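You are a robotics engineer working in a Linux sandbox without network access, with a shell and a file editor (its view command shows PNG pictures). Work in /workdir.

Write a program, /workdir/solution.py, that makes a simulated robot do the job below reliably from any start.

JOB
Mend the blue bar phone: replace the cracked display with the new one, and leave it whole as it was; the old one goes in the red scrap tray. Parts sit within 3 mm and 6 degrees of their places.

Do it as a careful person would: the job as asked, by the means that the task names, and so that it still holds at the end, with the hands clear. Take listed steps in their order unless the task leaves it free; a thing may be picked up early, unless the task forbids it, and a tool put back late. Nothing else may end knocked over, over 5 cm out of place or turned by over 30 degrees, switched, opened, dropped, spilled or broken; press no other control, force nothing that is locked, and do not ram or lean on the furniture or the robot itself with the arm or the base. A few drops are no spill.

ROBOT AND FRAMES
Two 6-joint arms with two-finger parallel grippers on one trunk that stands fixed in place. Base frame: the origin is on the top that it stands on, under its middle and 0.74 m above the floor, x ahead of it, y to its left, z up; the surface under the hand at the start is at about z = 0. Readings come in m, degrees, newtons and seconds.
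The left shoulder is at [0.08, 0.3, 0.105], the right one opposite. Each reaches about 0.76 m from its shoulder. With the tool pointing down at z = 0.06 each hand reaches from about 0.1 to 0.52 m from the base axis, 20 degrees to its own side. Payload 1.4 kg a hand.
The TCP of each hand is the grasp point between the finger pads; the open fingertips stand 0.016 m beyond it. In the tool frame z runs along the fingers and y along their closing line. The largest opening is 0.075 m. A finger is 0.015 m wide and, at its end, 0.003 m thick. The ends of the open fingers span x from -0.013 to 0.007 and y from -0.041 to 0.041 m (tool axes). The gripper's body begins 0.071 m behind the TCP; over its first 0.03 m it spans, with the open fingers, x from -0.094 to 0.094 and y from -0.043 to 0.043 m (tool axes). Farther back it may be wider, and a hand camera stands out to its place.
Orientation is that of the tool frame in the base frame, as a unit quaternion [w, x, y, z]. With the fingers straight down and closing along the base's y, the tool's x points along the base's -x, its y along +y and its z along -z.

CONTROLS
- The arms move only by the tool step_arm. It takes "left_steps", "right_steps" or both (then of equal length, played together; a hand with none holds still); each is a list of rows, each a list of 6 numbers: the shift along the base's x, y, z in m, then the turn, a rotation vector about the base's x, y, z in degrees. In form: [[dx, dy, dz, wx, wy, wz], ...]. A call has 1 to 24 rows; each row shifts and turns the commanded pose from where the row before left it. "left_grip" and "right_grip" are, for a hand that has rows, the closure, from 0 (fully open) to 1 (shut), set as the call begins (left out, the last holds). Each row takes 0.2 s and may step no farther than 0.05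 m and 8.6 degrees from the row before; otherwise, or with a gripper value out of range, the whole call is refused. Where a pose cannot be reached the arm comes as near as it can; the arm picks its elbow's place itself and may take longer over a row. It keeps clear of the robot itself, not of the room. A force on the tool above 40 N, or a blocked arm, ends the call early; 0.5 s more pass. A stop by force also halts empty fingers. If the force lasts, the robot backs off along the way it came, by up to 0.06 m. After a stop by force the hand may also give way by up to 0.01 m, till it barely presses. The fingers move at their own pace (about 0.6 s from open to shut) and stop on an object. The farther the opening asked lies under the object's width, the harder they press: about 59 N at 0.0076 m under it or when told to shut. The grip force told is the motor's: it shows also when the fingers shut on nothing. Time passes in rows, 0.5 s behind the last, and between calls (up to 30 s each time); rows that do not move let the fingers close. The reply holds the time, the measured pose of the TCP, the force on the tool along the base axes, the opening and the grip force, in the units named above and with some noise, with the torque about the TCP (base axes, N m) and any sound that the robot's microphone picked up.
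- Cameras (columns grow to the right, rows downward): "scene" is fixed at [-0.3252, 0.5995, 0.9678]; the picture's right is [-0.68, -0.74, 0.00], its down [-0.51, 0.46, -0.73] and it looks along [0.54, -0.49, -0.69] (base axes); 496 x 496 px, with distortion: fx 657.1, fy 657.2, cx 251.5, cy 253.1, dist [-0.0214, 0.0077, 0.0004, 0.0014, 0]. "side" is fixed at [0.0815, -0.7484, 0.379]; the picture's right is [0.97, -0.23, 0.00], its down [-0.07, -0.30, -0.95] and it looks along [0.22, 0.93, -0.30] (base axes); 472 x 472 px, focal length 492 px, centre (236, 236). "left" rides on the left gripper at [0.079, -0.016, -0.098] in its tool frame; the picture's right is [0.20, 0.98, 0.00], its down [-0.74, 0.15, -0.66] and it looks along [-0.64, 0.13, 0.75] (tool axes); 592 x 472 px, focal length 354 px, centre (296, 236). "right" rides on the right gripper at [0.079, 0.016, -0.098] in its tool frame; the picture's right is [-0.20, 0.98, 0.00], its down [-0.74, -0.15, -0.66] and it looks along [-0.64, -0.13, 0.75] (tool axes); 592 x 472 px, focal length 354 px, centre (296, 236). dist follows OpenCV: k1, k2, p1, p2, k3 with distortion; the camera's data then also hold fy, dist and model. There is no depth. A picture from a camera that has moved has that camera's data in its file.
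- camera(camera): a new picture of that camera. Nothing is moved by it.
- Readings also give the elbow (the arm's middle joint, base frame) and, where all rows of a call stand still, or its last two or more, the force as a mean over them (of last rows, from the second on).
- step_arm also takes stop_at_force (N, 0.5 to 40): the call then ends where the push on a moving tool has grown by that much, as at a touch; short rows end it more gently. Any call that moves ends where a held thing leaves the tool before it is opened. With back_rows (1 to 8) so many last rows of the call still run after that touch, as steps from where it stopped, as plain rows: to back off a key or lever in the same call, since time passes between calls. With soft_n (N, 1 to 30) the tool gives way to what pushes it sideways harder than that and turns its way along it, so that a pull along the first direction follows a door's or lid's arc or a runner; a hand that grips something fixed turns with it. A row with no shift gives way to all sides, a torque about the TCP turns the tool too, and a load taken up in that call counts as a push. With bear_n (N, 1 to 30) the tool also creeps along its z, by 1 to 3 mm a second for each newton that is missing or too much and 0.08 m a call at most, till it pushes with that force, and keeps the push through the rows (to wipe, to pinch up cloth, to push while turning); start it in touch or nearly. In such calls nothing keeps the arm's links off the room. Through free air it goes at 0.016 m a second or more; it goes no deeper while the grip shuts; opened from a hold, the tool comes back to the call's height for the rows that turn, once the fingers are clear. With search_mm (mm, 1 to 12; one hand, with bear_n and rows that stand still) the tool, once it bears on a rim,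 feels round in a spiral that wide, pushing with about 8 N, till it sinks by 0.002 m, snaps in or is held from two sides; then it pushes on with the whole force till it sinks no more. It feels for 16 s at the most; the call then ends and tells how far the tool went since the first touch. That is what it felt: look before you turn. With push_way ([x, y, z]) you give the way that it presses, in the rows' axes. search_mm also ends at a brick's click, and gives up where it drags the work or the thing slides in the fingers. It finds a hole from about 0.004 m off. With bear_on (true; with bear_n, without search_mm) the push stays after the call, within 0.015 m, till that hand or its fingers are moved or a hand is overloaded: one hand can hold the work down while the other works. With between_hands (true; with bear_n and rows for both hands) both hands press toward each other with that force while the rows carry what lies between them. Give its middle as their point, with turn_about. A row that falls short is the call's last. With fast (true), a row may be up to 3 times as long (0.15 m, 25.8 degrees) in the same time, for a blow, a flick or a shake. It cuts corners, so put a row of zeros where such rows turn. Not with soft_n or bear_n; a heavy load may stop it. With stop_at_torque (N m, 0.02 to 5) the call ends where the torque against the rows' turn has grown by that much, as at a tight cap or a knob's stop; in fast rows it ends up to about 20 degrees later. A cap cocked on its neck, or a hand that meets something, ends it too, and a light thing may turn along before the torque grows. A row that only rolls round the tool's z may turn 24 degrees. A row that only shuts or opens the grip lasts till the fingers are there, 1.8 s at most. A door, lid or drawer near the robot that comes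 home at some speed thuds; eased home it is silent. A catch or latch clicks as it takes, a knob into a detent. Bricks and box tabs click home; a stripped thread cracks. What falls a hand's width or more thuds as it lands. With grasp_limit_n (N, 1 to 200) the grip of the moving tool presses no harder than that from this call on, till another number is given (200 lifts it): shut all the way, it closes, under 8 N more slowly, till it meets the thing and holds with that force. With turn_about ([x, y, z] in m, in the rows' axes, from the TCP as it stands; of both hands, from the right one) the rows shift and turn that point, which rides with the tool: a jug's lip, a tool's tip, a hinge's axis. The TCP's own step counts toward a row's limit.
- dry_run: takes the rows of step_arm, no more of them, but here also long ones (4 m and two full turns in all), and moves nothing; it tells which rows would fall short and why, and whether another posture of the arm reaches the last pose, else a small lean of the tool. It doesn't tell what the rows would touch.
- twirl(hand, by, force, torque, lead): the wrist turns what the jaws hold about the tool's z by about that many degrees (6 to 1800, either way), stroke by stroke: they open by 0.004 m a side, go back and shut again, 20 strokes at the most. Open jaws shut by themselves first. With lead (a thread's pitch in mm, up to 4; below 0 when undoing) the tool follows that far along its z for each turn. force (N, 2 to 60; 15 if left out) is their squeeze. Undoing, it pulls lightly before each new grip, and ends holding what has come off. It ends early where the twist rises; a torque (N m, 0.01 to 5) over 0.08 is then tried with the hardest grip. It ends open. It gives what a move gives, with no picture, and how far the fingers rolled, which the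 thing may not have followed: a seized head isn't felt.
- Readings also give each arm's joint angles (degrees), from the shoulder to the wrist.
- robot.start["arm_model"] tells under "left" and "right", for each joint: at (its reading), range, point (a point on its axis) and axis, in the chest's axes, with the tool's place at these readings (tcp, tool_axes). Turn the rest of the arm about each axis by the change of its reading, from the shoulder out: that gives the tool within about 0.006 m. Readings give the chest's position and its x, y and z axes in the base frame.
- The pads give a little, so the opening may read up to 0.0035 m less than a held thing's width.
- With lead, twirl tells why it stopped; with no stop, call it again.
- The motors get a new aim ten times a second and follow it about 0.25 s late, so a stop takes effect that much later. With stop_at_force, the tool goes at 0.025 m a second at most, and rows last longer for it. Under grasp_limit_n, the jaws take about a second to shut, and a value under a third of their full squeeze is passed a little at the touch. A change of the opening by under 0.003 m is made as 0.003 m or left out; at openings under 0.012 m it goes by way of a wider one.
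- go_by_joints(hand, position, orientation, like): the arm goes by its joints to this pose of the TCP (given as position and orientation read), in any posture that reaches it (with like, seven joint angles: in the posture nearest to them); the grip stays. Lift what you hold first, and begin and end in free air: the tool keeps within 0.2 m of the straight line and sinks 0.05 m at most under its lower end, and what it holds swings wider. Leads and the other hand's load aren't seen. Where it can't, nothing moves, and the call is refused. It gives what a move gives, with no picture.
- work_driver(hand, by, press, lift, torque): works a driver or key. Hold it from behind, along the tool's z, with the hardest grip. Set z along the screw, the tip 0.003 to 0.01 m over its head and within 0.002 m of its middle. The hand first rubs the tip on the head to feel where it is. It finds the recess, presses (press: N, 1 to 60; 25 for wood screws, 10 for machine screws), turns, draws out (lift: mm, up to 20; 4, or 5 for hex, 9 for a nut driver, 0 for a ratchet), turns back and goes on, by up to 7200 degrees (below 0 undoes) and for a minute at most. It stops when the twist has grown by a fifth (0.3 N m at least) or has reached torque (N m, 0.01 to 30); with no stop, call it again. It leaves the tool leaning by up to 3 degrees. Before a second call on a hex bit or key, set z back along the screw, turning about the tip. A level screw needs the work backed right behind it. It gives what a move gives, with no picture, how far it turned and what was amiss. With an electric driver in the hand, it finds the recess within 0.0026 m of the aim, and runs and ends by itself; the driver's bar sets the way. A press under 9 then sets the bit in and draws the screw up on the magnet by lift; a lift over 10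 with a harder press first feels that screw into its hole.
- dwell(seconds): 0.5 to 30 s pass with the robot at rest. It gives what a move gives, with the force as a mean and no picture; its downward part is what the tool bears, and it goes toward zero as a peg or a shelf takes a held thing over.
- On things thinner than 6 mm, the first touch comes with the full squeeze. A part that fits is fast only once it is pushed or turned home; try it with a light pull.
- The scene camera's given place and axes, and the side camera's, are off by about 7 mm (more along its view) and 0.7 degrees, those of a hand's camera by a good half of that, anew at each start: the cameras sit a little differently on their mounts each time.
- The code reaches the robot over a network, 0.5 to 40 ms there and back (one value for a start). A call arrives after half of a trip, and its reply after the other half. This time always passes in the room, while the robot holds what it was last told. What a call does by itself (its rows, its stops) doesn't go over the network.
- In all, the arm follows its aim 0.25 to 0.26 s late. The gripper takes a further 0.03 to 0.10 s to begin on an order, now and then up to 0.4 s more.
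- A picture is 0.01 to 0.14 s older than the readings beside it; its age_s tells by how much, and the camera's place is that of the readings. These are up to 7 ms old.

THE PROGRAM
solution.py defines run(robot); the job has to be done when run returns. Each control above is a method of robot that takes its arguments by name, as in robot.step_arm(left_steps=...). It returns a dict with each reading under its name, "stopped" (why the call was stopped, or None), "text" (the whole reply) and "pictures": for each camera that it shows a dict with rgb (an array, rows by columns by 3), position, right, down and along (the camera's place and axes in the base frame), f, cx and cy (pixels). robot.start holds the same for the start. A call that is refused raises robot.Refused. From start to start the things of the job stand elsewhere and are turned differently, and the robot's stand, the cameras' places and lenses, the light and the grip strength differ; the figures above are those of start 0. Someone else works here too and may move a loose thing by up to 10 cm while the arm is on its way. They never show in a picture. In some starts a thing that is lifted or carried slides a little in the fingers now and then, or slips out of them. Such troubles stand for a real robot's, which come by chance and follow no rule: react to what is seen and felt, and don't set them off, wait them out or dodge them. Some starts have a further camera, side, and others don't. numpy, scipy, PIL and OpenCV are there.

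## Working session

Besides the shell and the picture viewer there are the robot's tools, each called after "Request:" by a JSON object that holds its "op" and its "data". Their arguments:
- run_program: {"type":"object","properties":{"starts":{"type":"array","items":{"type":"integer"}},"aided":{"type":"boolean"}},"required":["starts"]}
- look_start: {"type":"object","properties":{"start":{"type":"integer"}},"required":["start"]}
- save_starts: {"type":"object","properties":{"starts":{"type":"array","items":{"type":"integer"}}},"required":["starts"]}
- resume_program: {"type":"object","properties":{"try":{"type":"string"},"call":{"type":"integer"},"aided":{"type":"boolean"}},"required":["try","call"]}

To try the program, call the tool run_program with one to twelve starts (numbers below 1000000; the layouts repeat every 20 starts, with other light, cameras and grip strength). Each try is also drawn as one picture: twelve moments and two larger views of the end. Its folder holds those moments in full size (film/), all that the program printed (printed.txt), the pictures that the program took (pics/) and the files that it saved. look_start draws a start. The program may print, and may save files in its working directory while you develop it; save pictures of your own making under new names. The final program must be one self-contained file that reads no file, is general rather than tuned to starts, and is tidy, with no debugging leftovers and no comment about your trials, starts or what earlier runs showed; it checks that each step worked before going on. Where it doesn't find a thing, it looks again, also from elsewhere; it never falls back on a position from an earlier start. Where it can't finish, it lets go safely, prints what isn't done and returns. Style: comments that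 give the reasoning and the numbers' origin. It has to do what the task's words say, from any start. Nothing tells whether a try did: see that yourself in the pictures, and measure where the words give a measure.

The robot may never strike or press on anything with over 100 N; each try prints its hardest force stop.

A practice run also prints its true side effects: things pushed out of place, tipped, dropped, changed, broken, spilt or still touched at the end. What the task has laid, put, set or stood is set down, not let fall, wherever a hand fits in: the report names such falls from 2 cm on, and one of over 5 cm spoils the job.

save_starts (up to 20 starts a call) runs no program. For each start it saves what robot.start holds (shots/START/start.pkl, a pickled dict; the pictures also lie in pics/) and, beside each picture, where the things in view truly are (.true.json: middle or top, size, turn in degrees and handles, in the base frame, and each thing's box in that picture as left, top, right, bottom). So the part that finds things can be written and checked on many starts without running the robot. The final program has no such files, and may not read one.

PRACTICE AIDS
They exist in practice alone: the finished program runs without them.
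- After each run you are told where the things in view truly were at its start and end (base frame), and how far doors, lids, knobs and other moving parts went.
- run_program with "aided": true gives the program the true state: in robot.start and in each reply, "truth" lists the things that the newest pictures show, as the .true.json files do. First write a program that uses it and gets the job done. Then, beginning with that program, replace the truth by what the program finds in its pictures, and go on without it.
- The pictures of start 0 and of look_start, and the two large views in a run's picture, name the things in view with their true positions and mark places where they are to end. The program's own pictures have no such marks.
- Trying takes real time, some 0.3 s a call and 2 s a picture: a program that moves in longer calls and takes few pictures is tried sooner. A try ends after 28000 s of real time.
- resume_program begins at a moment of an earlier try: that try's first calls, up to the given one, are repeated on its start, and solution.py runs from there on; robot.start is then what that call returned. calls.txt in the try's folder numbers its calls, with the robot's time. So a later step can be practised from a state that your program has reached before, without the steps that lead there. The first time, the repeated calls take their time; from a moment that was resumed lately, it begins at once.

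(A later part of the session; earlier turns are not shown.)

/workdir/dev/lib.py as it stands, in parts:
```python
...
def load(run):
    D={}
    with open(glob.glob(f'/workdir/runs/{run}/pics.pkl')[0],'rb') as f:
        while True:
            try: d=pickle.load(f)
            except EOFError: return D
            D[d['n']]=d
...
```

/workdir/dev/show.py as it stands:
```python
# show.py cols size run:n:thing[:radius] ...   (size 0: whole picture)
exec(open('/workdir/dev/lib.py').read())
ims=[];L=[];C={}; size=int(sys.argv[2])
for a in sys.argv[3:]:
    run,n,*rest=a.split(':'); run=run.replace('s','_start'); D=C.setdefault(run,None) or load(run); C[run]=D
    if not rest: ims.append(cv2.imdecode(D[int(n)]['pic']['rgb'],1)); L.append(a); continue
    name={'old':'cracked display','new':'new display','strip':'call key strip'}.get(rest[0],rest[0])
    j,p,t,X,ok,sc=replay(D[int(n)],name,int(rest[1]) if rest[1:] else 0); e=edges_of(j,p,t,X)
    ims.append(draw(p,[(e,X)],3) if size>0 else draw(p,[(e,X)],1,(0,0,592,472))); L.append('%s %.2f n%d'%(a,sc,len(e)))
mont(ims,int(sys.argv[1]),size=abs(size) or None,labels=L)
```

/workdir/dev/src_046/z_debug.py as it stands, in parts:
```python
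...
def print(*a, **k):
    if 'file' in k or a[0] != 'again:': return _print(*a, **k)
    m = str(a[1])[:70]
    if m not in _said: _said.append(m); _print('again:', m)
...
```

Request:
{"op": "run_program", "data": {"starts": [111,114,115,117,119,122,124,126,136,138,131,134], "aided": true}}

```text
start 111: the program ran to its end; ended at 562 s after 444 calls; force stops 0; side effects: none; picture: runs/047_start111/film.png
truly, at the start (base frame, m): new display middle [0.429, 0.086, 0.003], turned -145.0 degrees; call key strip middle [0.35, -0.13, 0.026], turned -90.0 degrees; number keypad middle [0.32, -0.13, 0.026], turned -90.0 degrees; rear housing middle [0.356, -0.13, 0.014], turned -90.0 degrees; steel inner frame middle [0.356, -0.13, 0.02], turned -90.0 degrees; blue front cover middle [0.356, -0.13, 0.023], turned -90.0 degrees; cracked display middle [0.38, -0.13, 0.019], turned -90.0 degrees; scrap tray top [0.317, 0.128, 0.004], turned -76.0 degrees; red scrap tray middle [0.317, 0.128, 0.01], turned -76.0 degrees; gold phone body middle [0.296, -0.53, 0.004], turned -90.0 degrees; red pressure plate middle [0.451, -0.57, 0.017], turned 0.0 degrees; bar phone leaflet middle [0.588, 0.037, 0.133], turned -88.0 degrees; screen press leaflet middle [0.619, -0.545, 0.133], turned -90.0 degrees; new white screen middle [0.296, -0.62, 0.015], turned -90.0 degrees; screen rest middle [0.296, -0.62, 0.007], turned -90.0 degrees
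truly, at the end (base frame, m): new display middle [0.38, -0.13, 0.019], turned -90.0 degrees; call key strip middle [0.35, -0.13, 0.026], turned -90.0 degrees; number keypad middle [0.32, -0.13, 0.026], turned -90.0 degrees; rear housing middle [0.356, -0.13, 0.014], turned -90.0 degrees; steel inner frame middle [0.356, -0.13, 0.02], turned -90.0 degrees; blue front cover middle [0.356, -0.13, 0.023], turned -90.0 degrees; cracked display middle [0.322, 0.131, 0.007], turned -76.0 degrees; scrap tray top [0.317, 0.128, 0.004], turned -76.0 degrees; gold phone body middle [0.296, -0.53, 0.004], turned -90.0 degrees; new white screen middle [0.296, -0.62, 0.015], turned -90.0 degrees; screen rest middle [0.296, -0.62, 0.007], turned -90.0 degrees; red scrap tray middle [0.317, 0.128, 0.01], turned -76.0 degrees; red pressure plate middle [0.451, -0.57, 0.017], turned 0.0 degrees
done
calls 444 pics 74 clock 562 cpu 56 real 878

start 114: the program ran to its end; ended at 529 s after 404 calls; force stops 0; side effects: none; picture: runs/047_start114/film.png
truly, at the start (base frame, m): new display middle [0.392, 0.096, 0.003], turned -177.0 degrees; call key strip middle [0.35, -0.08, 0.026], turned -90.0 degrees; number keypad middle [0.32, -0.08, 0.026], turned -90.0 degrees; rear housing middle [0.356, -0.08, 0.014], turned -90.0 degrees; steel inner frame middle [0.356, -0.08, 0.02], turned -90.0 degrees; blue front cover middle [0.356, -0.08, 0.023], turned -90.0 degrees; cracked display middle [0.38, -0.08, 0.019], turned -90.0 degrees; scrap tray top [0.283, 0.151, 0.004], turned 66.0 degrees; red scrap tray middle [0.283, 0.151, 0.01], turned 66.0 degrees; gold phone body middle [0.296, -0.48, 0.004], turned -90.0 degrees; red pressure plate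 middle [0.451, -0.52, 0.017], turned 0.0 degrees; bar phone leaflet middle [0.579, 0.085, 0.133], turned -99.0 degrees; screen press leaflet middle [0.619, -0.495, 0.133], turned -90.0 degrees; new white screen middle [0.296, -0.57, 0.015], turned -90.0 degrees; screen rest middle [0.296, -0.57, 0.007], turned -90.0 degrees
truly, at the end (base frame, m): new display middle [0.38, -0.08, 0.019], turned -90.0 degrees; earpiece middle [0.408, -0.08, 0.025], turned -90.0 degrees; call key strip middle [0.35, -0.08, 0.026], turned -90.0 degrees; number keypad middle [0.321, -0.08, 0.026], turned -90.0 degrees; rear housing middle [0.356, -0.08, 0.014], turned -90.0 degrees; steel inner frame middle [0.356, -0.08, 0.02], turned -90.0 degrees; blue front cover middle [0.356, -0.08, 0.023], turned -90.0 degrees; cracked display middle [0.281, 0.142, 0.007], turned -25.0 degrees; scrap tray top [0.283, 0.151, 0.004], turned 66.0 degrees; gold phone body middle [0.296, -0.48, 0.004], turned -90.0 degrees; new white screen middle [0.296, -0.57, 0.015], turned -90.0 degrees; screen rest middle [0.296, -0.57, 0.007], turned -90.0 degrees; red scrap tray middle [0.283, 0.151, 0.01], turned 66.0 degrees; red pressure plate middle [0.451, -0.52, 0.017], turned 0.0 degrees; screen press leaflet middle [0.619, -0.495, 0.133], turned -90.0 degrees
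done
calls 404 pics 71 clock 529 cpu 58 real 801

start 115: the program ran to its end; ended at 465 s after 374 calls; force stops 0; side effects: none; picture: runs/047_start115/film.png
truly, at the start (base frame, m): new display middle [0.509, -0.154, 0.003], turned 74.0 degrees; call key strip middle [0.35, -0.08, 0.026], turned -90.0 degrees; number keypad middle [0.32, -0.08, 0.026], turned -90.0 degrees; rear housing middle [0.356, -0.08, 0.014], turned -90.0 degrees; steel inner frame middle [0.356, -0.08, 0.02], turned -90.0 degrees; blue front cover middle [0.356, -0.08, 0.023], turned -90.0 degrees; cracked display middle [0.38, -0.08, 0.019], turned -90.0 degrees; scrap tray top [0.249, 0.031, 0.004], turned -95.0 degrees; bar phone leaflet middle [0.555, 0.161, 0.133], turned -88.0 degrees; gold phone body middle [0.296, -0.48, 0.004], turned -90.0 degrees; red pressure plate middle [0.451, -0.52, 0.017], turned 0.0 degrees; screen press leaflet middle [0.619, -0.495, 0.133], turned -90.0 degrees; new white screen middle [0.296, -0.57, 0.015], turned -90.0 degrees; red scrap tray middle [0.249, 0.031, 0.01], turned -95.0 degrees
truly, at the end (base frame, m): new display middle [0.381, -0.08, 0.019], turned -90.0 degrees; call key strip middle [0.35, -0.08, 0.026], turned -90.0 degrees; number keypad middle [0.321, -0.08, 0.026], turned -90.0 degrees; rear housing middle [0.356, -0.08, 0.014], turned -90.0 degrees; steel inner frame middle [0.356, -0.08, 0.02], turned -90.0 degrees; blue front cover middle [0.356, -0.081, 0.022], turned -90.0 degrees; cracked display middle [0.251, 0.031, 0.007], turned -5.0 degrees; scrap tray top [0.249, 0.031, 0.004], turned -95.0 degrees; gold phone body middle [0.296, -0.48, 0.004], turned -90.0 degrees; new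 white screen middle [0.296, -0.57, 0.015], turned -90.0 degrees; screen rest middle [0.296, -0.57, 0.007], turned -90.0 degrees; red pressure plate middle [0.451, -0.52, 0.017], turned 0.0 degrees; red scrap tray middle [0.249, 0.031, 0.01], turned -95.0 degrees; screen press leaflet middle [0.619, -0.495, 0.133], turned -90.0 degrees; bar phone leaflet middle [0.555, 0.161, 0.133], turned -88.0 degrees
done
calls 374 pics 69 clock 465 cpu 55 real 737

start 117: the program ran to its end; ended at 413 s after 294 calls; force stops 0; side effects: none; picture: runs/047_start117/film.png
truly, at the start (base frame, m): new display middle [0.209, 0.382, 0.003], turned -102.0 degrees; earpiece middle [0.408, 0.22, 0.025], turned -90.0 degrees; call key strip middle [0.35, 0.22, 0.026], turned -90.0 degrees; number keypad middle [0.32, 0.22, 0.026], turned -90.0 degrees; rear housing middle [0.356, 0.22, 0.014], turned -90.0 degrees; steel inner frame middle [0.356, 0.22, 0.02], turned -90.0 degrees; blue front cover middle [0.356, 0.22, 0.023], turned -90.0 degrees; cracked display middle [0.38, 0.22, 0.019], turned -90.0 degrees; scrap tray top [0.185, 0.592, 0.004], turned -71.0 degrees; red pressure plate middle [0.451, -0.22, 0.017], turned 0.0 degrees; new white screen middle [0.296, -0.27, 0.015], turned -90.0 degrees; screen rest middle [0.296, -0.27, 0.007], turned -90.0 degrees; gold phone body middle [0.296, -0.18, 0.004], turned -90.0 degrees; bar phone leaflet middle [0.542, 0.478, 0.133], turned -90.0 degrees; screen press leaflet middle [0.619, -0.195, 0.133], turned -90.0 degrees; red scrap tray middle [0.185, 0.592, 0.01], turned -71.0 degrees
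truly, at the end (base frame, m): new display middle [0.38, 0.22, 0.019], turned -90.0 degrees; earpiece middle [0.408, 0.22, 0.025], turned -90.0 degrees; call key strip middle [0.35, 0.22, 0.026], turned -90.0 degrees; number keypad middle [0.32, 0.22, 0.026], turned -90.0 degrees; rear housing middle [0.356, 0.22, 0.014], turned -90.0 degrees; steel inner frame middle [0.356, 0.22, 0.02], turned -90.0 degrees; blue front cover middle [0.356, 0.22, 0.023], turned -90.0 degrees; cracked display middle [0.183, 0.594, 0.007], turned 19.0 degrees; scrap tray top [0.185, 0.592, 0.004], turned -71.0 degrees; new white screen middle [0.296, -0.27, 0.015], turned -90.0 degrees; screen rest middle [0.296, -0.27, 0.007], turned -90.0 degrees; red scrap tray middle [0.185, 0.592, 0.01], turned -71.0 degrees; gold phone body middle [0.296, -0.18, 0.004], turned -90.0 degrees; red pressure plate middle [0.451, -0.22, 0.017], turned 0.0 degrees; bar phone leaflet middle [0.542, 0.478, 0.133], turned -90.0 degrees
done
calls 294 pics 63 clock 413 cpu 56 real 656

start 119: the program ran to its end; ended at 596 s after 375 calls; force stops 0; side effects: none; picture: runs/047_start119/film.png
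truly, at the start (base frame, m): new display middle [0.263, 0.101, 0.003], turned 112.0 degrees; call key strip middle [0.25, -0.08, 0.026], turned -90.0 degrees; number keypad middle [0.22, -0.08, 0.026], turned -90.0 degrees; rear housing middle [0.256, -0.08, 0.014], turned -90.0 degrees; steel inner frame middle [0.256, -0.08, 0.02], turned -90.0 degrees; blue front cover middle [0.256, -0.08, 0.023], turned -90.0 degrees; cracked display middle [0.28, -0.08, 0.019], turned -90.0 degrees; scrap tray top [0.276, 0.221, 0.004], turned -93.0 degrees; red scrap tray middle [0.276, 0.221, 0.01], turned -93.0 degrees; bar phone leaflet middle [0.474, 0.185, 0.133], turned -92.0 degrees; screen press leaflet middle [0.519, -0.495, 0.133], turned -90.0 degrees; red pressure plate middle [0.351, -0.52, 0.017], turned 0.0 degrees; gold phone body middle [0.196, -0.48, 0.004], turned -90.0 degrees; new white screen middle [0.196, -0.57, 0.015], turned -90.0 degrees; screen rest middle [0.196, -0.57, 0.007], turned -90.0 degrees
truly, at the end (base frame, m): new display middle [0.28, -0.08, 0.019], turned -90.0 degrees; earpiece middle [0.308, -0.079, 0.025], turned -90.0 degrees; call key strip middle [0.25, -0.08, 0.026], turned -90.0 degrees; number keypad middle [0.221, -0.08, 0.026], turned -90.0 degrees; rear housing middle [0.256, -0.08, 0.014], turned -90.0 degrees; steel inner frame middle [0.256, -0.08, 0.02], turned -90.0 degrees; blue front cover middle [0.256, -0.08, 0.023], turned -89.0 degrees; cracked display middle [0.279, 0.222, 0.007], turned -3.0 degrees; scrap tray top [0.276, 0.221, 0.004], turned -93.0 degrees; gold phone body middle [0.196, -0.48, 0.004], turned -90.0 degrees; new white screen middle [0.196, -0.57, 0.015], turned -90.0 degrees; screen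 rest middle [0.196, -0.57, 0.007], turned -90.0 degrees; red scrap tray middle [0.276, 0.221, 0.01], turned -93.0 degrees; red pressure plate middle [0.351, -0.52, 0.017], turned 0.0 degrees; screen press leaflet middle [0.519, -0.495, 0.133], turned -90.0 degrees; bar phone leaflet middle [0.474, 0.185, 0.133], turned -92.0 degrees
again: the left arm: stopped in row 5 (left hand): the held thing left the to
done
calls 375 pics 71 clock 596 cpu 65 real 831

start 122: the program ran to its end; ended at 441 s after 339 calls; force stops 0; side effects: none; picture: runs/047_start122/film.png
truly, at the start (base frame, m): new display middle [0.46, -0.168, 0.003], turned -133.0 degrees; call key strip middle [0.3, -0.13, 0.026], turned -90.0 degrees; number keypad middle [0.27, -0.13, 0.026], turned -90.0 degrees; rear housing middle [0.306, -0.13, 0.014], turned -90.0 degrees; steel inner frame middle [0.306, -0.13, 0.02], turned -90.0 degrees; blue front cover middle [0.306, -0.13, 0.023], turned -90.0 degrees; cracked display middle [0.33, -0.13, 0.019], turned -90.0 degrees; scrap tray top [0.221, 0.041, 0.004], turned 144.0 degrees; bar phone leaflet middle [0.561, 0.095, 0.133], turned -92.0 degrees; red pressure plate middle [0.401, -0.57, 0.017], turned 0.0 degrees; screen press leaflet middle [0.569, -0.545, 0.133], turned -90.0 degrees; red scrap tray middle [0.221, 0.041, 0.01], turned 144.0 degrees
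truly, at the end (base frame, m): new display middle [0.33, -0.13, 0.019], turned -90.0 degrees; call key strip middle [0.3, -0.13, 0.026], turned -90.0 degrees; number keypad middle [0.27, -0.13, 0.026], turned -90.0 degrees; rear housing middle [0.306, -0.13, 0.014], turned -90.0 degrees; steel inner frame middle [0.306, -0.13, 0.02], turned -90.0 degrees; blue front cover middle [0.306, -0.13, 0.023], turned -89.0 degrees; cracked display middle [0.222, 0.041, 0.007], turned -127.0 degrees; scrap tray top [0.221, 0.041, 0.004], turned 144.0 degrees; gold phone body middle [0.246, -0.53, 0.004], turned -90.0 degrees; new white screen middle [0.246, -0.62, 0.015], turned -90.0 degrees; screen rest middle [0.246, -0.62, 0.007], turned -90.0 degrees; red pressure plate middle [0.401, -0.57, 0.017], turned 0.0 degrees; red scrap tray middle [0.221, 0.041, 0.01], turned 144.0 degrees; screen press leaflet middle [0.569, -0.545, 0.133], turned -90.0 degrees
again: the fingers missed the cracked display
again: the cover has moved
done
calls 339 pics 68 clock 440 cpu 66 real 721

start 124: the program ran to its end; ended at 482 s after 389 calls; force stops 0; side effects: none; picture: runs/047_start124/film.png
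truly, at the start (base frame, m): new display middle [0.2, -0.056, 0.003], turned -127.0 degrees; call key strip middle [0.3, -0.13, 0.026], turned -90.0 degrees; number keypad middle [0.27, -0.13, 0.026], turned -90.0 degrees; rear housing middle [0.306, -0.13, 0.014], turned -90.0 degrees; steel inner frame middle [0.306, -0.13, 0.02], turned -90.0 degrees; blue front cover middle [0.306, -0.13, 0.023], turned -90.0 degrees; cracked display middle [0.33, -0.13, 0.019], turned -90.0 degrees; scrap tray top [0.266, 0.245, 0.004], turned -73.0 degrees; red scrap tray middle [0.266, 0.245, 0.01], turned -73.0 degrees; bar phone leaflet middle [0.442, 0.13, 0.133], turned -93.0 degrees; red pressure plate middle [0.401, -0.57, 0.017], turned 0.0 degrees; screen press leaflet middle [0.569, -0.545, 0.133], turned -90.0 degrees; gold phone body middle [0.246, -0.53, 0.004], turned -90.0 degrees; new white screen middle [0.246, -0.62, 0.015], turned -90.0 degrees; screen rest middle [0.246, -0.62, 0.007], turned -90.0 degrees
truly, at the end (base frame, m): new display middle [0.33, -0.13, 0.019], turned -90.0 degrees; call key strip middle [0.3, -0.13, 0.026], turned -90.0 degrees; number keypad middle [0.27, -0.13, 0.026], turned -90.0 degrees; rear housing middle [0.306, -0.13, 0.014], turned -90.0 degrees; steel inner frame middle [0.306, -0.13, 0.02], turned -90.0 degrees; blue front cover middle [0.306, -0.13, 0.023], turned -90.0 degrees; cracked display middle [0.267, 0.245, 0.007], turned 17.0 degrees; scrap tray top [0.266, 0.245, 0.004], turned -73.0 degrees; gold phone body middle [0.246, -0.53, 0.004], turned -90.0 degrees; red scrap tray middle [0.266, 0.245, 0.01], turned -73.0 degrees; new white screen middle [0.246, -0.62, 0.015], turned -90.0 degrees; screen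 rest middle [0.246, -0.62, 0.007], turned -90.0 degrees; red pressure plate middle [0.401, -0.57, 0.017], turned 0.0 degrees; bar phone leaflet middle [0.449, 0.143, 0.133], turned -92.0 degrees; screen press leaflet middle [0.569, -0.545, 0.133], turned -90.0 degrees
done
calls 389 pics 70 clock 482 cpu 53 real 757

start 126: the program ran to its end; ended at 595 s after 398 calls; force stops 0; side effects: none; picture: runs/047_start126/film.png
truly, at the start (base frame, m): new display middle [0.253, -0.119, 0.003], turned -154.0 degrees; call key strip middle [0.2, -0.03, 0.026], turned -90.0 degrees; number keypad middle [0.17, -0.03, 0.026], turned -90.0 degrees; rear housing middle [0.206, -0.03, 0.014], turned -90.0 degrees; steel inner frame middle [0.206, -0.03, 0.02], turned -90.0 degrees; blue front cover middle [0.206, -0.03, 0.023], turned -90.0 degrees; cracked display middle [0.23, -0.03, 0.019], turned -90.0 degrees; scrap tray top [0.248, 0.131, 0.004], turned 148.0 degrees; red pressure plate middle [0.301, -0.47, 0.017], turned 0.0 degrees; screen press leaflet middle [0.469, -0.445, 0.133], turned -90.0 degrees; gold phone body middle [0.146, -0.43, 0.004], turned -90.0 degrees; red scrap tray middle [0.248, 0.131, 0.01], turned 148.0 degrees; new white screen middle [0.146, -0.52, 0.015], turned -90.0 degrees; bar phone leaflet middle [0.454, 0.007, 0.133], turned -89.0 degrees; screen rest middle [0.146, -0.52, 0.007], turned -90.0 degrees
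truly, at the end (base frame, m): new display middle [0.23, -0.03, 0.019], turned -90.0 degrees; earpiece middle [0.258, -0.03, 0.025], turned -90.0 degrees; call key strip middle [0.2, -0.03, 0.026], turned -90.0 degrees; number keypad middle [0.171, -0.031, 0.026], turned -90.0 degrees; rear housing middle [0.206, -0.03, 0.014], turned -90.0 degrees; steel inner frame middle [0.206, -0.03, 0.02], turned -90.0 degrees; blue front cover middle [0.206, -0.03, 0.023], turned -90.0 degrees; cracked display middle [0.249, 0.132, 0.007], turned -92.0 degrees; scrap tray top [0.248, 0.131, 0.004], turned 148.0 degrees; gold phone body middle [0.146, -0.43, 0.004], turned -90.0 degrees; new white screen middle [0.146, -0.52, 0.015], turned -90.0 degrees; red pressure plate middle [0.301, -0.47, 0.017], turned 0.0 degrees; screen rest middle [0.146, -0.52, 0.007], turned -90.0 degrees; screen press leaflet middle [0.469, -0.445, 0.133], turned -90.0 degrees; red scrap tray middle [0.248, 0.131, 0.01], turned 148.0 degrees
again: the frame does not snap in
done
calls 398 pics 75 clock 595 cpu 70 real 934

start 136: the program ran to its end; ended at 520 s after 343 calls; force stops 0; side effects: press leaflet was pushed out of place; picture: runs/047_start136/film.png
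truly, at the start (base frame, m): new display middle [0.111, -0.118, 0.003], turned -17.0 degrees; call key strip middle [0.2, -0.03, 0.026], turned -90.0 degrees; number keypad middle [0.17, -0.03, 0.026], turned -90.0 degrees; rear housing middle [0.206, -0.03, 0.014], turned -90.0 degrees; steel inner frame middle [0.206, -0.03, 0.02], turned -90.0 degrees; blue front cover middle [0.206, -0.03, 0.023], turned -90.0 degrees; cracked display middle [0.23, -0.03, 0.019], turned -90.0 degrees; scrap tray top [0.192, 0.153, 0.004], turned 160.0 degrees; red scrap tray middle [0.192, 0.153, 0.01], turned 160.0 degrees; red pressure plate middle [0.301, -0.47, 0.017], turned 0.0 degrees; screen press leaflet middle [0.469, -0.445, 0.133], turned -90.0 degrees; gold phone body middle [0.146, -0.43, 0.004], turned -90.0 degrees; bar phone leaflet middle [0.415, 0.032, 0.133], turned -81.0 degrees; new white screen middle [0.146, -0.52, 0.015], turned -90.0 degrees; screen rest middle [0.146, -0.52, 0.007], turned -90.0 degrees
truly, at the end (base frame, m): new display middle [0.231, -0.03, 0.019], turned -90.0 degrees; earpiece middle [0.258, -0.029, 0.025], turned -90.0 degrees; call key strip middle [0.2, -0.03, 0.026], turned -90.0 degrees; number keypad middle [0.17, -0.03, 0.026], turned -90.0 degrees; rear housing middle [0.206, -0.03, 0.014], turned -90.0 degrees; steel inner frame middle [0.206, -0.03, 0.02], turned -90.0 degrees; blue front cover middle [0.206, -0.03, 0.023], turned -90.0 degrees; cracked display middle [0.194, 0.153, 0.007], turned -111.0 degrees; scrap tray top [0.193, 0.153, 0.004], turned 160.0 degrees; gold phone body middle [0.146, -0.43, 0.004], turned -90.0 degrees; new white screen middle [0.146, -0.52, 0.015], turned -90.0 degrees;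 red pressure plate middle [0.301, -0.47, 0.017], turned 0.0 degrees; screen rest middle [0.146, -0.52, 0.007], turned -90.0 degrees; red scrap tray middle [0.193, 0.153, 0.01], turned 160.0 degrees; screen press leaflet middle [0.478, -0.514, 0.133], turned -86.0 degrees; bar phone leaflet middle [0.405, -0.086, 0.133], turned -76.0 degrees
again: something is in the way of the cover
done
calls 343 pics 65 clock 520 cpu 61 real 790

start 138: the program ran to its end; ended at 442 s after 295 calls; force stops 0; side effects: none; picture: runs/047_start138/film.png
truly, at the start (base frame, m): new display middle [0.188, -0.002, 0.003], turned 120.0 degrees; call key strip middle [0.2, -0.13, 0.026], turned -90.0 degrees; number keypad middle [0.17, -0.13, 0.026], turned -90.0 degrees; rear housing middle [0.206, -0.13, 0.014], turned -90.0 degrees; steel inner frame middle [0.206, -0.13, 0.02], turned -90.0 degrees; blue front cover middle [0.206, -0.13, 0.023], turned -90.0 degrees; cracked display middle [0.23, -0.13, 0.019], turned -90.0 degrees; scrap tray top [0.138, 0.172, 0.004], turned -56.0 degrees; bar phone leaflet middle [0.411, -0.085, 0.133], turned -95.0 degrees; red scrap tray middle [0.138, 0.172, 0.01], turned -56.0 degrees; screen press leaflet middle [0.469, -0.545, 0.133], turned -90.0 degrees; gold phone body middle [0.146, -0.53, 0.004], turned -90.0 degrees; red pressure plate middle [0.301, -0.57, 0.017], turned 0.0 degrees; new white screen middle [0.146, -0.62, 0.015], turned -90.0 degrees; screen rest middle [0.146, -0.62, 0.007], turned -90.0 degrees
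truly, at the end (base frame, m): new display middle [0.231, -0.13, 0.019], turned -90.0 degrees; call key strip middle [0.2, -0.13, 0.026], turned -90.0 degrees; number keypad middle [0.17, -0.13, 0.026], turned -90.0 degrees; rear housing middle [0.206, -0.13, 0.014], turned -90.0 degrees; steel inner frame middle [0.206, -0.13, 0.02], turned -90.0 degrees; blue front cover middle [0.206, -0.13, 0.023], turned -90.0 degrees; cracked display middle [0.134, 0.174, 0.007], turned 34.0 degrees; scrap tray top [0.138, 0.172, 0.004], turned -56.0 degrees; gold phone body middle [0.146, -0.53, 0.004], turned -90.0 degrees; red pressure plate middle [0.301, -0.57, 0.017], turned 0.0 degrees; new white screen middle [0.146, -0.62, 0.015], turned -90.0 degrees; screen rest middle [0.146, -0.62, 0.007], turned -90.0 degrees; red scrap tray middle [0.138, 0.172, 0.01], turned -56.0 degrees; screen press leaflet middle [0.469, -0.545, 0.133], turned -90.0 degrees; bar phone leaflet middle [0.413, -0.085, 0.133], turned -95.0 degrees
done
calls 295 pics 61 clock 442 cpu 51 real 680

start 131: the program ran to its end; ended at 530 s after 436 calls; force stops 0; side effects: none; picture: runs/047_start131/film.png
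truly, at the start (base frame, m): new display middle [0.429, 0.086, 0.003], turned -145.0 degrees; call key strip middle [0.35, -0.13, 0.026], turned -90.0 degrees; number keypad middle [0.32, -0.13, 0.026], turned -90.0 degrees; rear housing middle [0.356, -0.13, 0.014], turned -90.0 degrees; steel inner frame middle [0.356, -0.13, 0.02], turned -90.0 degrees; blue front cover middle [0.356, -0.13, 0.023], turned -90.0 degrees; cracked display middle [0.38, -0.13, 0.019], turned -90.0 degrees; scrap tray top [0.317, 0.128, 0.004], turned -76.0 degrees; red scrap tray middle [0.317, 0.128, 0.01], turned -76.0 degrees; gold phone body middle [0.296, -0.53, 0.004], turned -90.0 degrees; red pressure plate middle [0.451, -0.57, 0.017], turned 0.0 degrees; bar phone leaflet middle [0.588, 0.037, 0.133], turned -88.0 degrees; screen press leaflet middle [0.619, -0.545, 0.133], turned -90.0 degrees; new white screen middle [0.296, -0.62, 0.015], turned -90.0 degrees; screen rest middle [0.296, -0.62, 0.007], turned -90.0 degrees
truly, at the end (base frame, m): new display middle [0.38, -0.13, 0.019], turned -90.0 degrees; earpiece middle [0.408, -0.131, 0.025], turned -90.0 degrees; call key strip middle [0.35, -0.13, 0.026], turned -90.0 degrees; number keypad middle [0.32, -0.13, 0.026], turned -90.0 degrees; rear housing middle [0.356, -0.13, 0.014], turned -90.0 degrees; steel inner frame middle [0.356, -0.13, 0.02], turned -90.0 degrees; blue front cover middle [0.356, -0.13, 0.023], turned -90.0 degrees; cracked display middle [0.321, 0.129, 0.007], turned -76.0 degrees; scrap tray top [0.317, 0.128, 0.004], turned -76.0 degrees; gold phone body middle [0.296, -0.53, 0.004], turned -90.0 degrees; new white screen middle [0.296, -0.62, 0.015], turned -90.0 degrees;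 screen rest middle [0.296, -0.62, 0.007], turned -90.0 degrees; red scrap tray middle [0.317, 0.128, 0.01], turned -76.0 degrees; red pressure plate middle [0.451, -0.57, 0.017], turned 0.0 degrees
done
calls 436 pics 74 clock 530 cpu 50 real 806

start 134: the program ran to its end; ended at 600 s after 511 calls; force stops 0; side effects: none; picture: runs/047_start134/film.png
truly, at the start (base frame, m): new display middle [0.392, 0.096, 0.003], turned -177.0 degrees; call key strip middle [0.35, -0.08, 0.026], turned -90.0 degrees; number keypad middle [0.32, -0.08, 0.026], turned -90.0 degrees; rear housing middle [0.356, -0.08, 0.014], turned -90.0 degrees; steel inner frame middle [0.356, -0.08, 0.02], turned -90.0 degrees; blue front cover middle [0.356, -0.08, 0.023], turned -90.0 degrees; cracked display middle [0.38, -0.08, 0.019], turned -90.0 degrees; scrap tray top [0.283, 0.151, 0.004], turned 66.0 degrees; red scrap tray middle [0.283, 0.151, 0.01], turned 66.0 degrees; gold phone body middle [0.296, -0.48, 0.004], turned -90.0 degrees; red pressure plate middle [0.451, -0.52, 0.017], turned 0.0 degrees; bar phone leaflet middle [0.579, 0.085, 0.133], turned -99.0 degrees; screen press leaflet middle [0.619, -0.495, 0.133], turned -90.0 degrees; new white screen middle [0.296, -0.57, 0.015], turned -90.0 degrees; screen rest middle [0.296, -0.57, 0.007], turned -90.0 degrees
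truly, at the end (base frame, m): new display middle [0.38, -0.08, 0.019], turned -90.0 degrees; call key strip middle [0.35, -0.08, 0.026], turned -90.0 degrees; number keypad middle [0.32, -0.08, 0.026], turned -90.0 degrees; rear housing middle [0.356, -0.08, 0.014], turned -90.0 degrees; steel inner frame middle [0.356, -0.08, 0.02], turned -90.0 degrees; blue front cover middle [0.356, -0.081, 0.022], turned -90.0 degrees; cracked display middle [0.278, 0.143, 0.007], turned -24.0 degrees; scrap tray top [0.283, 0.151, 0.004], turned 66.0 degrees; gold phone body middle [0.296, -0.48, 0.004], turned -90.0 degrees; new white screen middle [0.296, -0.57, 0.015], turned -90.0 degrees; screen rest middle [0.296, -0.57, 0.007], turned -90.0 degrees; red scrap tray middle [0.283, 0.151, 0.01], turned 66.0 degrees; red pressure plate middle [0.451, -0.52, 0.017], turned 0.0 degrees; screen press leaflet middle [0.619, -0.495, 0.133], turned -90.0 degrees
again: the tray has moved
again: the right arm is at the end of its reach
again: the fingers cannot get round the new display
done
calls 511 pics 86 clock 600 cpu 59 real 927
```

```bash
cd /workdir/dev; cat moved.py; python3 moved.py 047_start136; grep -v 'would fall\|reaches' /workdir/runs/047_start136/log.txt | sed -n 1,110p | cut -c1-200
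```

```text
# when did things move (aided runs)
exec(open('/workdir/dev/lib.py').read())
for run in sys.argv[1:]:
    D=load(run); last={}
    for n,d in D.items():
        for k,t in d['truth'].items():
            if any(w in k for w in('leaflet','tray','pressure','gold','white','rest')):
                c=np.array(t['centre'])*1e3
                if k in last and norm(c-last[k])>1.5: print(run,n,k,last[k],c,d['side'],d['read'][:3,3] if 'read' in d else '')
                last[k]=c
047_start136 24 bar phone leaflet [415.  32. 133.] [417.  34. 133.] left [220.9 282.   53.2]
047_start136 62 bar phone leaflet [417.  34. 133.] [405. -86. 133.] left [209.3 -28.6  62.4]
047_start136 62 screen press leaflet [ 469. -445.  133.] [ 478. -514.  133.] left [209.3 -28.6  62.4]
   0     0 tour  
   0     0 park  right
   1     4    route strayed 1.4 [1.0 -1.0 -0.1 -0.2 0.3 0.4]
   1     4 park  left
   2     8    route strayed 1.6 [1.6 -0.2 -0.3 0.2 -0.1 0.0]
   3    10    grip [75.0] -> 74.9 at (191 -401 144.9 y-35 t0.2)
  17    31    calibrate True [78.3 16.7 -100.8]
  17    31 park  right
  19    39    route strayed 1.6 [1.5 -0.4 -0.0 -0.4 -0.2 0.3]
  20    41    grip [75.0] -> 74.9 at (191 400 144.1 y35 t0.2)
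  34    62    calibrate True [80.2 -20.0 -99.4]
  34    62 park  left
  36    71    route strayed 1.7 [1.7 0.4 0.1 0.3 -0.2 -0.3]
  37    71 identify   phone
  37    71 inspect  phone (209 -28 0.0 y-2 t0.0) 0.0 2.0
  40    92    route strayed 1.0 [0.9 0.1 0.5 -0.1 0.1 -0.0]
  41    92    #16 see phone ok 0.91/0.54/25 (209 -28 0.0 y-2 t0.0) derr [5.9 3.7 1.5 0.3 -0.5 -1.7] true(206 -30 8 y0 t0)
  41    92 identify   new display
  41    92 inspect  new display (111 -113 0.0 y72 t0.0) 45.0 2.0
  43   104    route strayed 1.1 [0.7 -0.6 -0.6 0.3 0.1 0.0]
  44   104    #17 see new dis ok 0.88/0.84/38 (112 -112 0.0 y70 t0.0) derr [0.2 -0.5 -8.0 -0.3 -0.1 0.0] true(111 -118 0 y73 t0)
  44   104 identify   tray
  44   104 inspect  tray (199 154 0.0 y-21 t0.0) 45.0 2.0
  45   104 park  left
  47   120    route strayed 2.1 [2.0 0.2 0.5 0.3 -0.2 -0.0]
  49   130    route strayed 1.7 [0.9 -0.4 -1.4 -0.3 0.0 -0.2]
  50   130    #18 see tray ok 0.98/0.43/2 (197 168 0.0 y-22 t0.0) derr [2.1 1.3 -10.9 -0.5 -1.3 0.4] true(192 153 0 y-110 t0)
  52   130    plan left grasp(-0 0 20.5 y0 t0.0) -> table (190 74 0.0 y-2 t0.0) spare 7
  52   130 pick  left cover (-0 0 20.5 y0 t0.0)
  52   130 park  right
  54   139    route strayed 1.9 [1.2 -1.4 0.5 -0.3 -0.1 0.2]
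  57   151    route strayed 1.6 [1.4 -0.7 0.1 -0.0 0.2 0.0]
  58   152    grip [70.1] -> 69.9 at (197 -1 91.6 y-2 t0.2)
  59   152    #19 see phone ok 0.98/0.00/1 (209 -28 0.0 y-2 t0.0) derr [-3.4 -0.9 6.2 0.3 -0.4 0.3] true(206 -30 8 y0 t0)
  61   156    grip [66.1] -> 66.0 at (208 -27 55.3 y-2 t0.1)
  62   156    #20 see phone ok 0.91/0.63/22 (209 -28 0.0 y-2 t0.0) derr [-1.6 -0.8 -0.4 0.2 -0.2 -0.1] true(206 -30 8 y0 t0)
  64   159    nudge [0.1 1.0 -0.2 0.3 0.1 0.0] cmd [0.4 -0.6 -1.8 0.0 0.1 -0.2]
  64   159    settle [0.1 1.0 -0.2 0.3 0.1 0.0]
  65   160    relax (208 -27 36.8 y-2 t0.3)
  66   160    #21 see phone ok 0.89/0.60/25 (209 -28 0.0 y-2 t0.0) derr [-0.4 0.2 -0.3 -0.1 0.1 -0.0] true(206 -30 8 y0 t0)
  66   160    steer [0.6 1.2 0.1 0.2 0.2 0.1]
  67   164    grip [0.0 15.0] -> 55.6 at (208 -28 36.5 y-2 t0.2)
  68   166    grip [0.0 45.0] -> 55.4 at (208 -27 36.5 y-2 t0.2)
  69   167    !! None ['heard: pop']
  69   167    lift [11.0 4.0] f [0.1 -0.5 -1.0] lag -2.8 at (208 -27 44.3 y-2 t0.5) w 55.4
  70   167    #22 see cover ok 0.81/0.40/25 in hand [0.2 0.2 -20.2 0.6 0.4 0.1]
  71   167    plan left grasp(-0 0 20.2 y-0 t0.7) -> table (190 74 0.0 y-2 t0.0) spare 7
  71   167 lay  left cover table (190 74 0.0 y-2 t0.0)
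  71   167    skim [35 36 36 36 37 37 31 22 29 29 29]
  72   171    route strayed 1.3 [0.0 -0.6 -1.2 0.3 0.4 0.4]
  73   171    #23 see cover ok 0.81/0.43/25 in hand [0.2 0.1 -20.2 0.5 -0.1 0.2]
  75   174    nudge [0.2 0.2 17.3 -0.3 -0.2 0.0] cmd [-0.6 0.0 -13.3 0.5 0.5 -0.3]
  75   174    touch_down lag 13.3 f [-2.4 1.4 9.7] miss [0.2 0.2 17.3 -0.3 -0.2 0.0]
  75   174 MISHAP something is in the way of the cover
  76   174    plan left grasp(-0 0 20.2 y-0 t0.5) -> table (220 284 0.0 y28 t0.0) spare 7
  76   174 lay  left cover table (220 284 0.0 y28 t0.0)
  76   174    skim [26 27 27 27 27 28 28 28 29 29 29 30 30 30 30 31 31 31 31 32 18 15 32]
  77   180    route strayed 1.9 [1.9 -0.4 -0.0 -0.0 -0.3 0.3]
  78   180    #24 see cover ok 0.94/0.37/19 in hand [0.4 0.2 -20.2 0.5 -1.3 -0.0]
  80   183    nudge [-0.2 -0.1 4.8 0.2 0.2 -0.1] cmd [0.1 0.2 -0.8 -0.5 0.1 -0.1]
  81   183    nudge [0.3 -0.1 2.4 -0.2 0.2 0.1] cmd [-0.2 0.3 -0.4 -0.3 -0.1 -0.1]
  82   184    nudge [0.5 0.1 0.8 -0.2 0.2 0.1] cmd [-0.7 0.2 -0.8 -0.1 -0.3 -0.2]
  83   185    nudge [-0.4 -0.1 -1.6 -0.1 -0.3 -0.2] cmd [-0.3 0.3 -0.4 -0.0 0.0 -0.1]
  84   186    nudge [-0.4 -0.3 -2.5 -0.2 -0.4 -0.2] cmd [0.1 0.6 -1.5 0.2 0.3 0.1]
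  85   186    nudge [-0.2 0.1 -2.7 -0.2 -0.1 -0.1] cmd [0.3 0.5 -3.3 0.4 0.5 0.2]
  86   187    nudge [0.8 0.1 -2.6 -0.2 0.1 0.6] cmd [-0.5 0.4 -5.4 0.6 0.4 -0.3]
  86   187    touch_down lag 5.4 f [-2.9 -1.2 6.3] miss [0.8 0.1 -2.6 -0.2 0.1 0.6]
  88   190    grip [64.4] -> 64.5 at (221 284 17.6 y29 t1.4)
  89   191    lift [22.4 6.0] f [0.2 -0.6 -0.4] lag -1.0 at (221 284 37.9 y29 t1.7) w 64.5
  91   193    #25 see cover ok 1.00/0.00/1 (218 284 0.0 y29 t0.0) derr [-0.7 -0.1 3.5 -0.0 0.7 -0.1] true(219 282 0 y31 t0)
  93   193    plan right grasp(-8 0 18.3 y0 t0.0) -> table (220 -130 0.0 y-2 t0.0) spare 7
  93   193 pick  right frame (-8 0 18.3 y0 t0.0)
  93   193 park  left
  94   197    route strayed 1.6 [1.3 -0.2 0.9 -0.0 -0.3 0.1]
  97   209    route strayed 0.7 [0.6 -0.4 -0.1 -0.1 0.3 -0.4]
  98   210    grip [65.3] -> 65.0 at (187 -55 89.4 y-2 t0.4)
  99   210    #26 see phone ok 0.97/0.24/2 (209 -28 0.0 y-2 t0.0) derr [2.8 -7.5 10.1 -1.9 2.1 0.3] true(206 -30 8 y0 t0)
 101   214    grip [61.4] -> 61.1 at (201 -28 48.3 y-2 t0.3)
 102   214    #27 see phone ok 0.98/0.00/1 (209 -28 0.0 y-2 t0.0) derr [1.4 -1.8 -1.4 -0.4 -0.1 0.0] true(206 -30 8 y0 t0)
 104   216    nudge [0.6 -0.4 0.8 -0.1 -0.1 -0.1] cmd [-1.1 0.3 -2.8 0.2 0.3 -0.2]
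 105   217    nudge [0.8 0.9 -0.8 0.2 0.1 -0.3] cmd [-1.9 -0.6 -2.0 -0.1 0.1 0.1]
 106   217    nudge [-1.5 -0.5 -2.4 -0.1 0.0 0.0] cmd [-0.4 -0.1 0.4 0.1 0.1 0.1]
 107   218    nudge [-1.3 -0.8 -1.5 -0.3 0.2 -0.1] cmd [0.9 0.7 1.9 0.3 0.0 0.2]
 108   219    nudge [0.4 0.1 0.9 0.1 0.2 0.2] cmd [0.5 0.6 1.0 0.2 -0.2 0.1]
 109   220    nudge [-0.3 0.5 0.4 0.1 0.0 0.3] cmd [0.8 0.1 0.6 0.1 -0.2 -0.3]
 109   220    settle [-0.3 0.5 0.4 0.1 0.0 0.3]
 110   220    relax (200 -27 35.0 y-2 t0.1)
 111   220    #28 see phone ok 0.98/0.00/1 (209 -28 0.0 y-2 t0.0) derr [-0.5 -0.0 -0.5 0.0 -0.0 0.0] true(206 -30 8 y0 t0)
 111   220    steer [0.7 0.4 0.1 0.1 0.0 0.3]
 112   223    grip [0.0 15.0] -> 50.7 at (200 -28 34.4 y-2 t0.0)
 113   224    grip [0.0 45.0] -> 50.2 at (200 -27 34.5 y-2 t0.1)
 114   226    !! None ['heard: pop']
 114   226    lift [11.0 4.0] f [-0.2 -0.4 -1.5] lag -3.2 at (199 -28 42.3 y-2 t0.3) w 50.2
 115   226    #29 see frame ok 0.96/0.00/1 in hand [8.7 -0.2 -18.3 -0.0 0.2 -0.4]
 116   226    plan right grasp(-9 0 18.3 y0 t0.2) -> table (220 -130 0.0 y-2 t0.0) spare 7
 116   226 lay  right frame table (220 -130 0.0 y-2 t0.0)
 116   226    skim [28 28 28 29 29 29 30 21 16 9 9]
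 117   231    route strayed 1.0 [-0.6 -0.3 -0.8 -0.3 0.0 -0.1]
 118   231    #30 see frame ok 0.99/0.00/1 in hand [8.6 -0.2 -18.3 -0.1 0.2 -0.4]
 120   232    nudge [-0.9 -0.9 4.5 -0.1 -0.0 0.1] cmd [0.5 -0.1 -0.5 0.3 0.1 -0.2]
 121   233    nudge [0.4 -0.2 3.3 -0.0 0.1 -0.0] cmd [0.1 0.1 -1.3 0.2 -0.0 -0.2]
 122   234    nudge [0.2 1.2 1.9 0.2 -0.0 0.2] cmd [-0.1 -1.1 -1.9 0.0 -0.0 -0.4]
 123   234    nudge [0.3 -0.4 -0.9 0.2 -0.0 -0.1] cmd [-0.4 -0.7 -1.1 -0.2 -0.0 -0.2]
 124   235    nudge [-0.6 -0.7 -1.9 0.2 -0.0 -0.1] cmd [0.2 0.0 -2.1 -0.4 -0.0 -0.1]
 125   236    nudge [-0.8 -0.4 -2.6 -0.1 0.1 -0.1] cmd [1.0 0.4 -3.4 -0.2 -0.1 -0.0]
 126   237    nudge [-0.6 -0.4 -2.7 -0.3 0.1 -0.0] cmd [1.6 0.8 -5.3 -0.0 -0.2 -0.1]
 127   237    nudge [-0.5 -0.3 -2.8 -0.3 0.1 -0.0] cmd [2.1 1.1 -7.2 0.3 -0.3 -0.1]
 127   237    touch_down lag 7.2 f [-0.7 -1.1 7.4] miss [-0.5 -0.3 -2.8 -0.3 0.1 -0.0]
 129   240    grip [59.2] -> 59.3 at (210 -130 15.9 y-2 t0.1)
 130   242    lift [16.4 6.0] f [0.9 0.8 -0.4] lag -2.3 at (211 -130 28.4 y-2 t0.3) w 59.3
```

View /workdir/runs/047_start136/film.png

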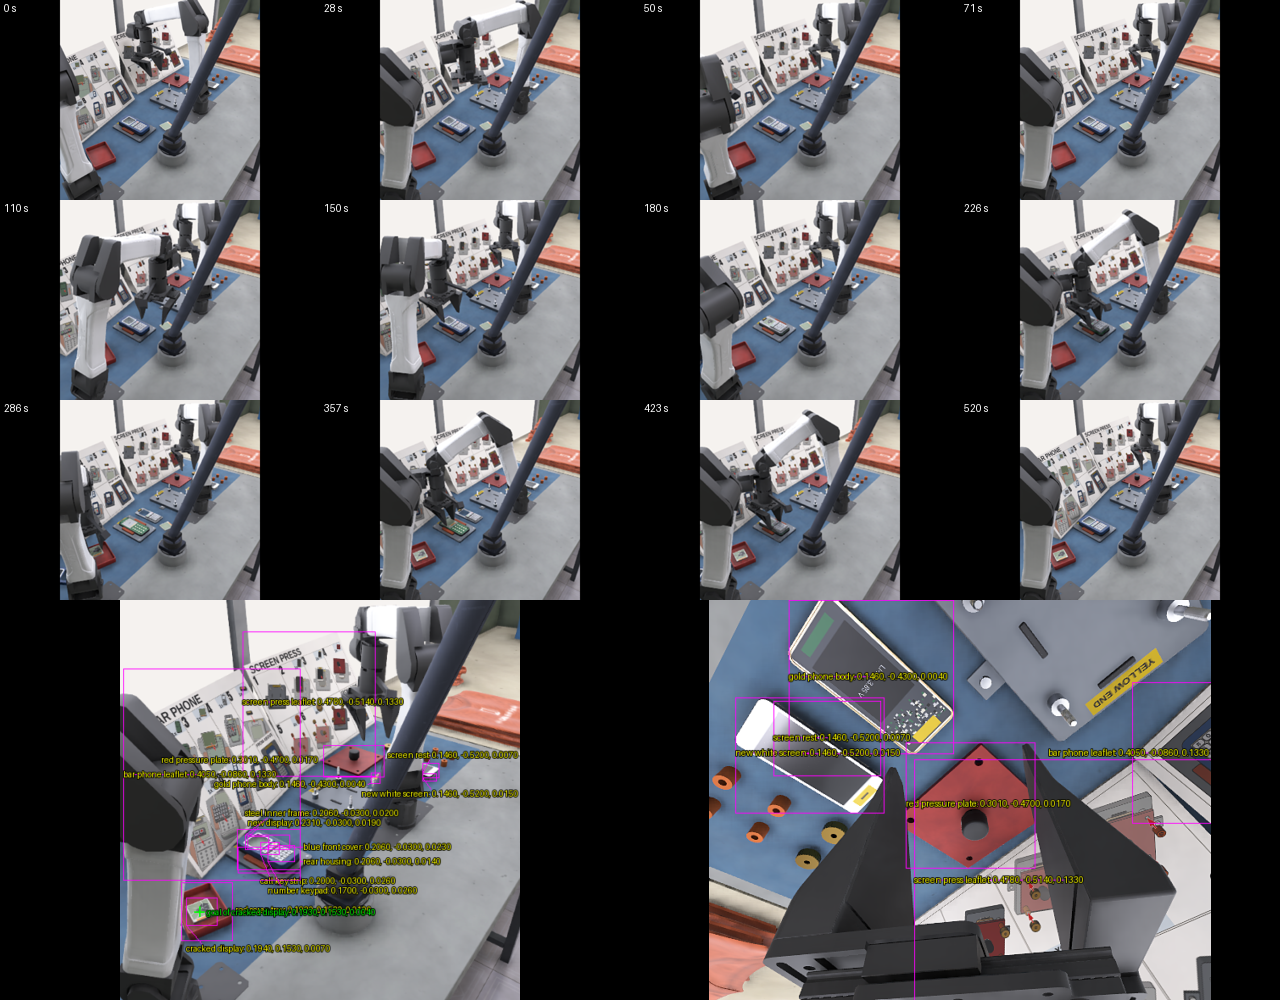

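```bash
cd /workdir/dev; grep -v 'would fall\|reaches' /workdir/runs/047_start136/log.txt | grep -A28 'pick  left cover' | tail -32 | cut -c1-220; python3 show.py 3 0 047s136:24 047s136:25 047s136:58 047s136:60 047s136:61 047s136:62; python3 - <<'E'
exec(open('/workdir/dev/lib.py').read())
D=load('047_start136')
d=D[24]
for k,t in d['truth'].items():
    if 'leaflet' in k: print(t)
E
```

```text
  76   174 lay  left cover table (220 284 0.0 y28 t0.0)
  76   174    skim [26 27 27 27 27 28 28 28 29 29 29 30 30 30 30 31 31 31 31 32 18 15 32]
--
 291   436 pick  left cover (-0 0 20.5 y0 t0.0)
 291   436 park  right
 294   448    route strayed 1.7 [1.5 -0.5 0.6 -0.3 -0.3 0.3]
 295   453    route strayed 1.6 [0.3 -1.0 1.2 0.1 0.1 0.1]
 296   455    grip [70.1] -> 70.2 at (219 283 76.7 y29 t0.1)
 297   455    #58 see cover ok 0.97/0.00/1 (218 284 0.0 y29 t0.0) derr [-2.8 1.0 3.6 0.7 1.7 -0.1] true(219 282 0 y31 t0)
 299   458    grip [66.1] -> 66.0 at (218 284 40.2 y29 t0.0)
 300   458    #59 see cover ok 0.99/0.00/1 (220 284 0.0 y29 t0.0) derr [0.4 -0.5 -0.0 -0.4 -0.5 0.1] true(219 282 0 y31 t0)
 302   460    nudge [-0.6 -0.2 -0.7 -0.2 0.5 0.1] cmd [0.9 0.4 -0.8 0.4 -0.0 -0.1]
 303   461    nudge [-0.5 -0.0 -0.7 -0.1 0.5 0.1] cmd [1.4 0.4 -0.1 0.4 -0.6 -0.2]
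 304   462    nudge [-0.1 0.1 -0.0 0.2 0.2 -0.1] cmd [1.5 0.3 -0.1 0.2 -0.8 -0.2]
 304   462    settle [-0.1 0.1 -0.0 0.2 0.2 -0.1]
 305   462    relax (220 284 20.8 y29 t0.3)
 306   462    #60 see cover ok 0.97/0.00/1 (220 283 0.0 y29 t0.0) derr [0.4 -0.1 -0.2 -0.1 -0.3 0.0] true(219 282 0 y31 t0)
 306   462    steer [0.2 0.2 0.0 0.1 0.1 0.1]
 307   465    grip [0.0 15.0] -> 55.9 at (220 284 20.5 y29 t0.2)
 308   466    grip [0.0 45.0] -> 55.4 at (220 284 20.5 y29 t0.2)
 309   468    lift [11.0 4.0] f [-0.1 1.0 -1.9] lag -0.9 at (219 283 30.3 y29 t0.1) w 55.4
 310   468    #61 see cover ok 0.91/0.31/19 in hand [-0.0 0.2 -20.7 0.1 -0.0 0.0]
 311   468    plan left grasp(0 -0 20.7 y-0 t0.1) -> phone (209 -28 16.1 y-2 t0.0) spare 7
 311   468 insert  left cover
 311   468    skim [6 7 7 12 27 28 28 28 28 28 28 29 29 29 30 30 30 31 31 31 32 32 29 42 43 43 44 44 44]
 313   475    route strayed 1.1 [0.8 0.7 0.1 0.0 -0.1 0.1]
 314   475    #62 see phone ok 0.88/0.65/25 (209 -28 0.0 y-2 t0.0) derr [2.5 0.1 -2.9 0.2 0.1 -0.1] true(206 -30 8 y0 t0)
 314   475    #62 see cover ok 0.80/0.45/22 in hand [-0.6 0.0 -20.1 -0.0 0.1 0.1]
 316   478    #63 see phone ok 0.89/0.71/25 (209 -28 0.0 y-2 t0.0) derr [-0.2 0.7 -0.1 0.1 -0.1 -0.1] true(206 -30 8 y0 t0)
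 316   478    #63 see cover ok 0.84/0.49/25 in hand [-0.9 0.0 -19.7 -0.0 0.4 -0.0]
 317   480    nudge [-0.1 -0.3 0.2 -0.2 0.1 0.0] cmd [-0.8 -0.1 -2.0 0.2 -0.2 0.1]
 317   480    settle [-0.1 -0.3 0.2 -0.2 0.1 0.0]
{'name': 'bar phone leaflet', 'centre': [0.417, 0.034, 0.133], 'size': [0.42, 0.193, 0.265], 'yaw': -82.0, 'tilt': 0, 'foot_top_z': [0.0, 0.265]}
{'name': 'screen press leaflet', 'centre': [0.469, -0.445, 0.133], 'size': [0.42, 0.193, 0.265], 'yaw': -90.0, 'tilt': 0, 'foot_top_z': [0.0, 0.265]}
```

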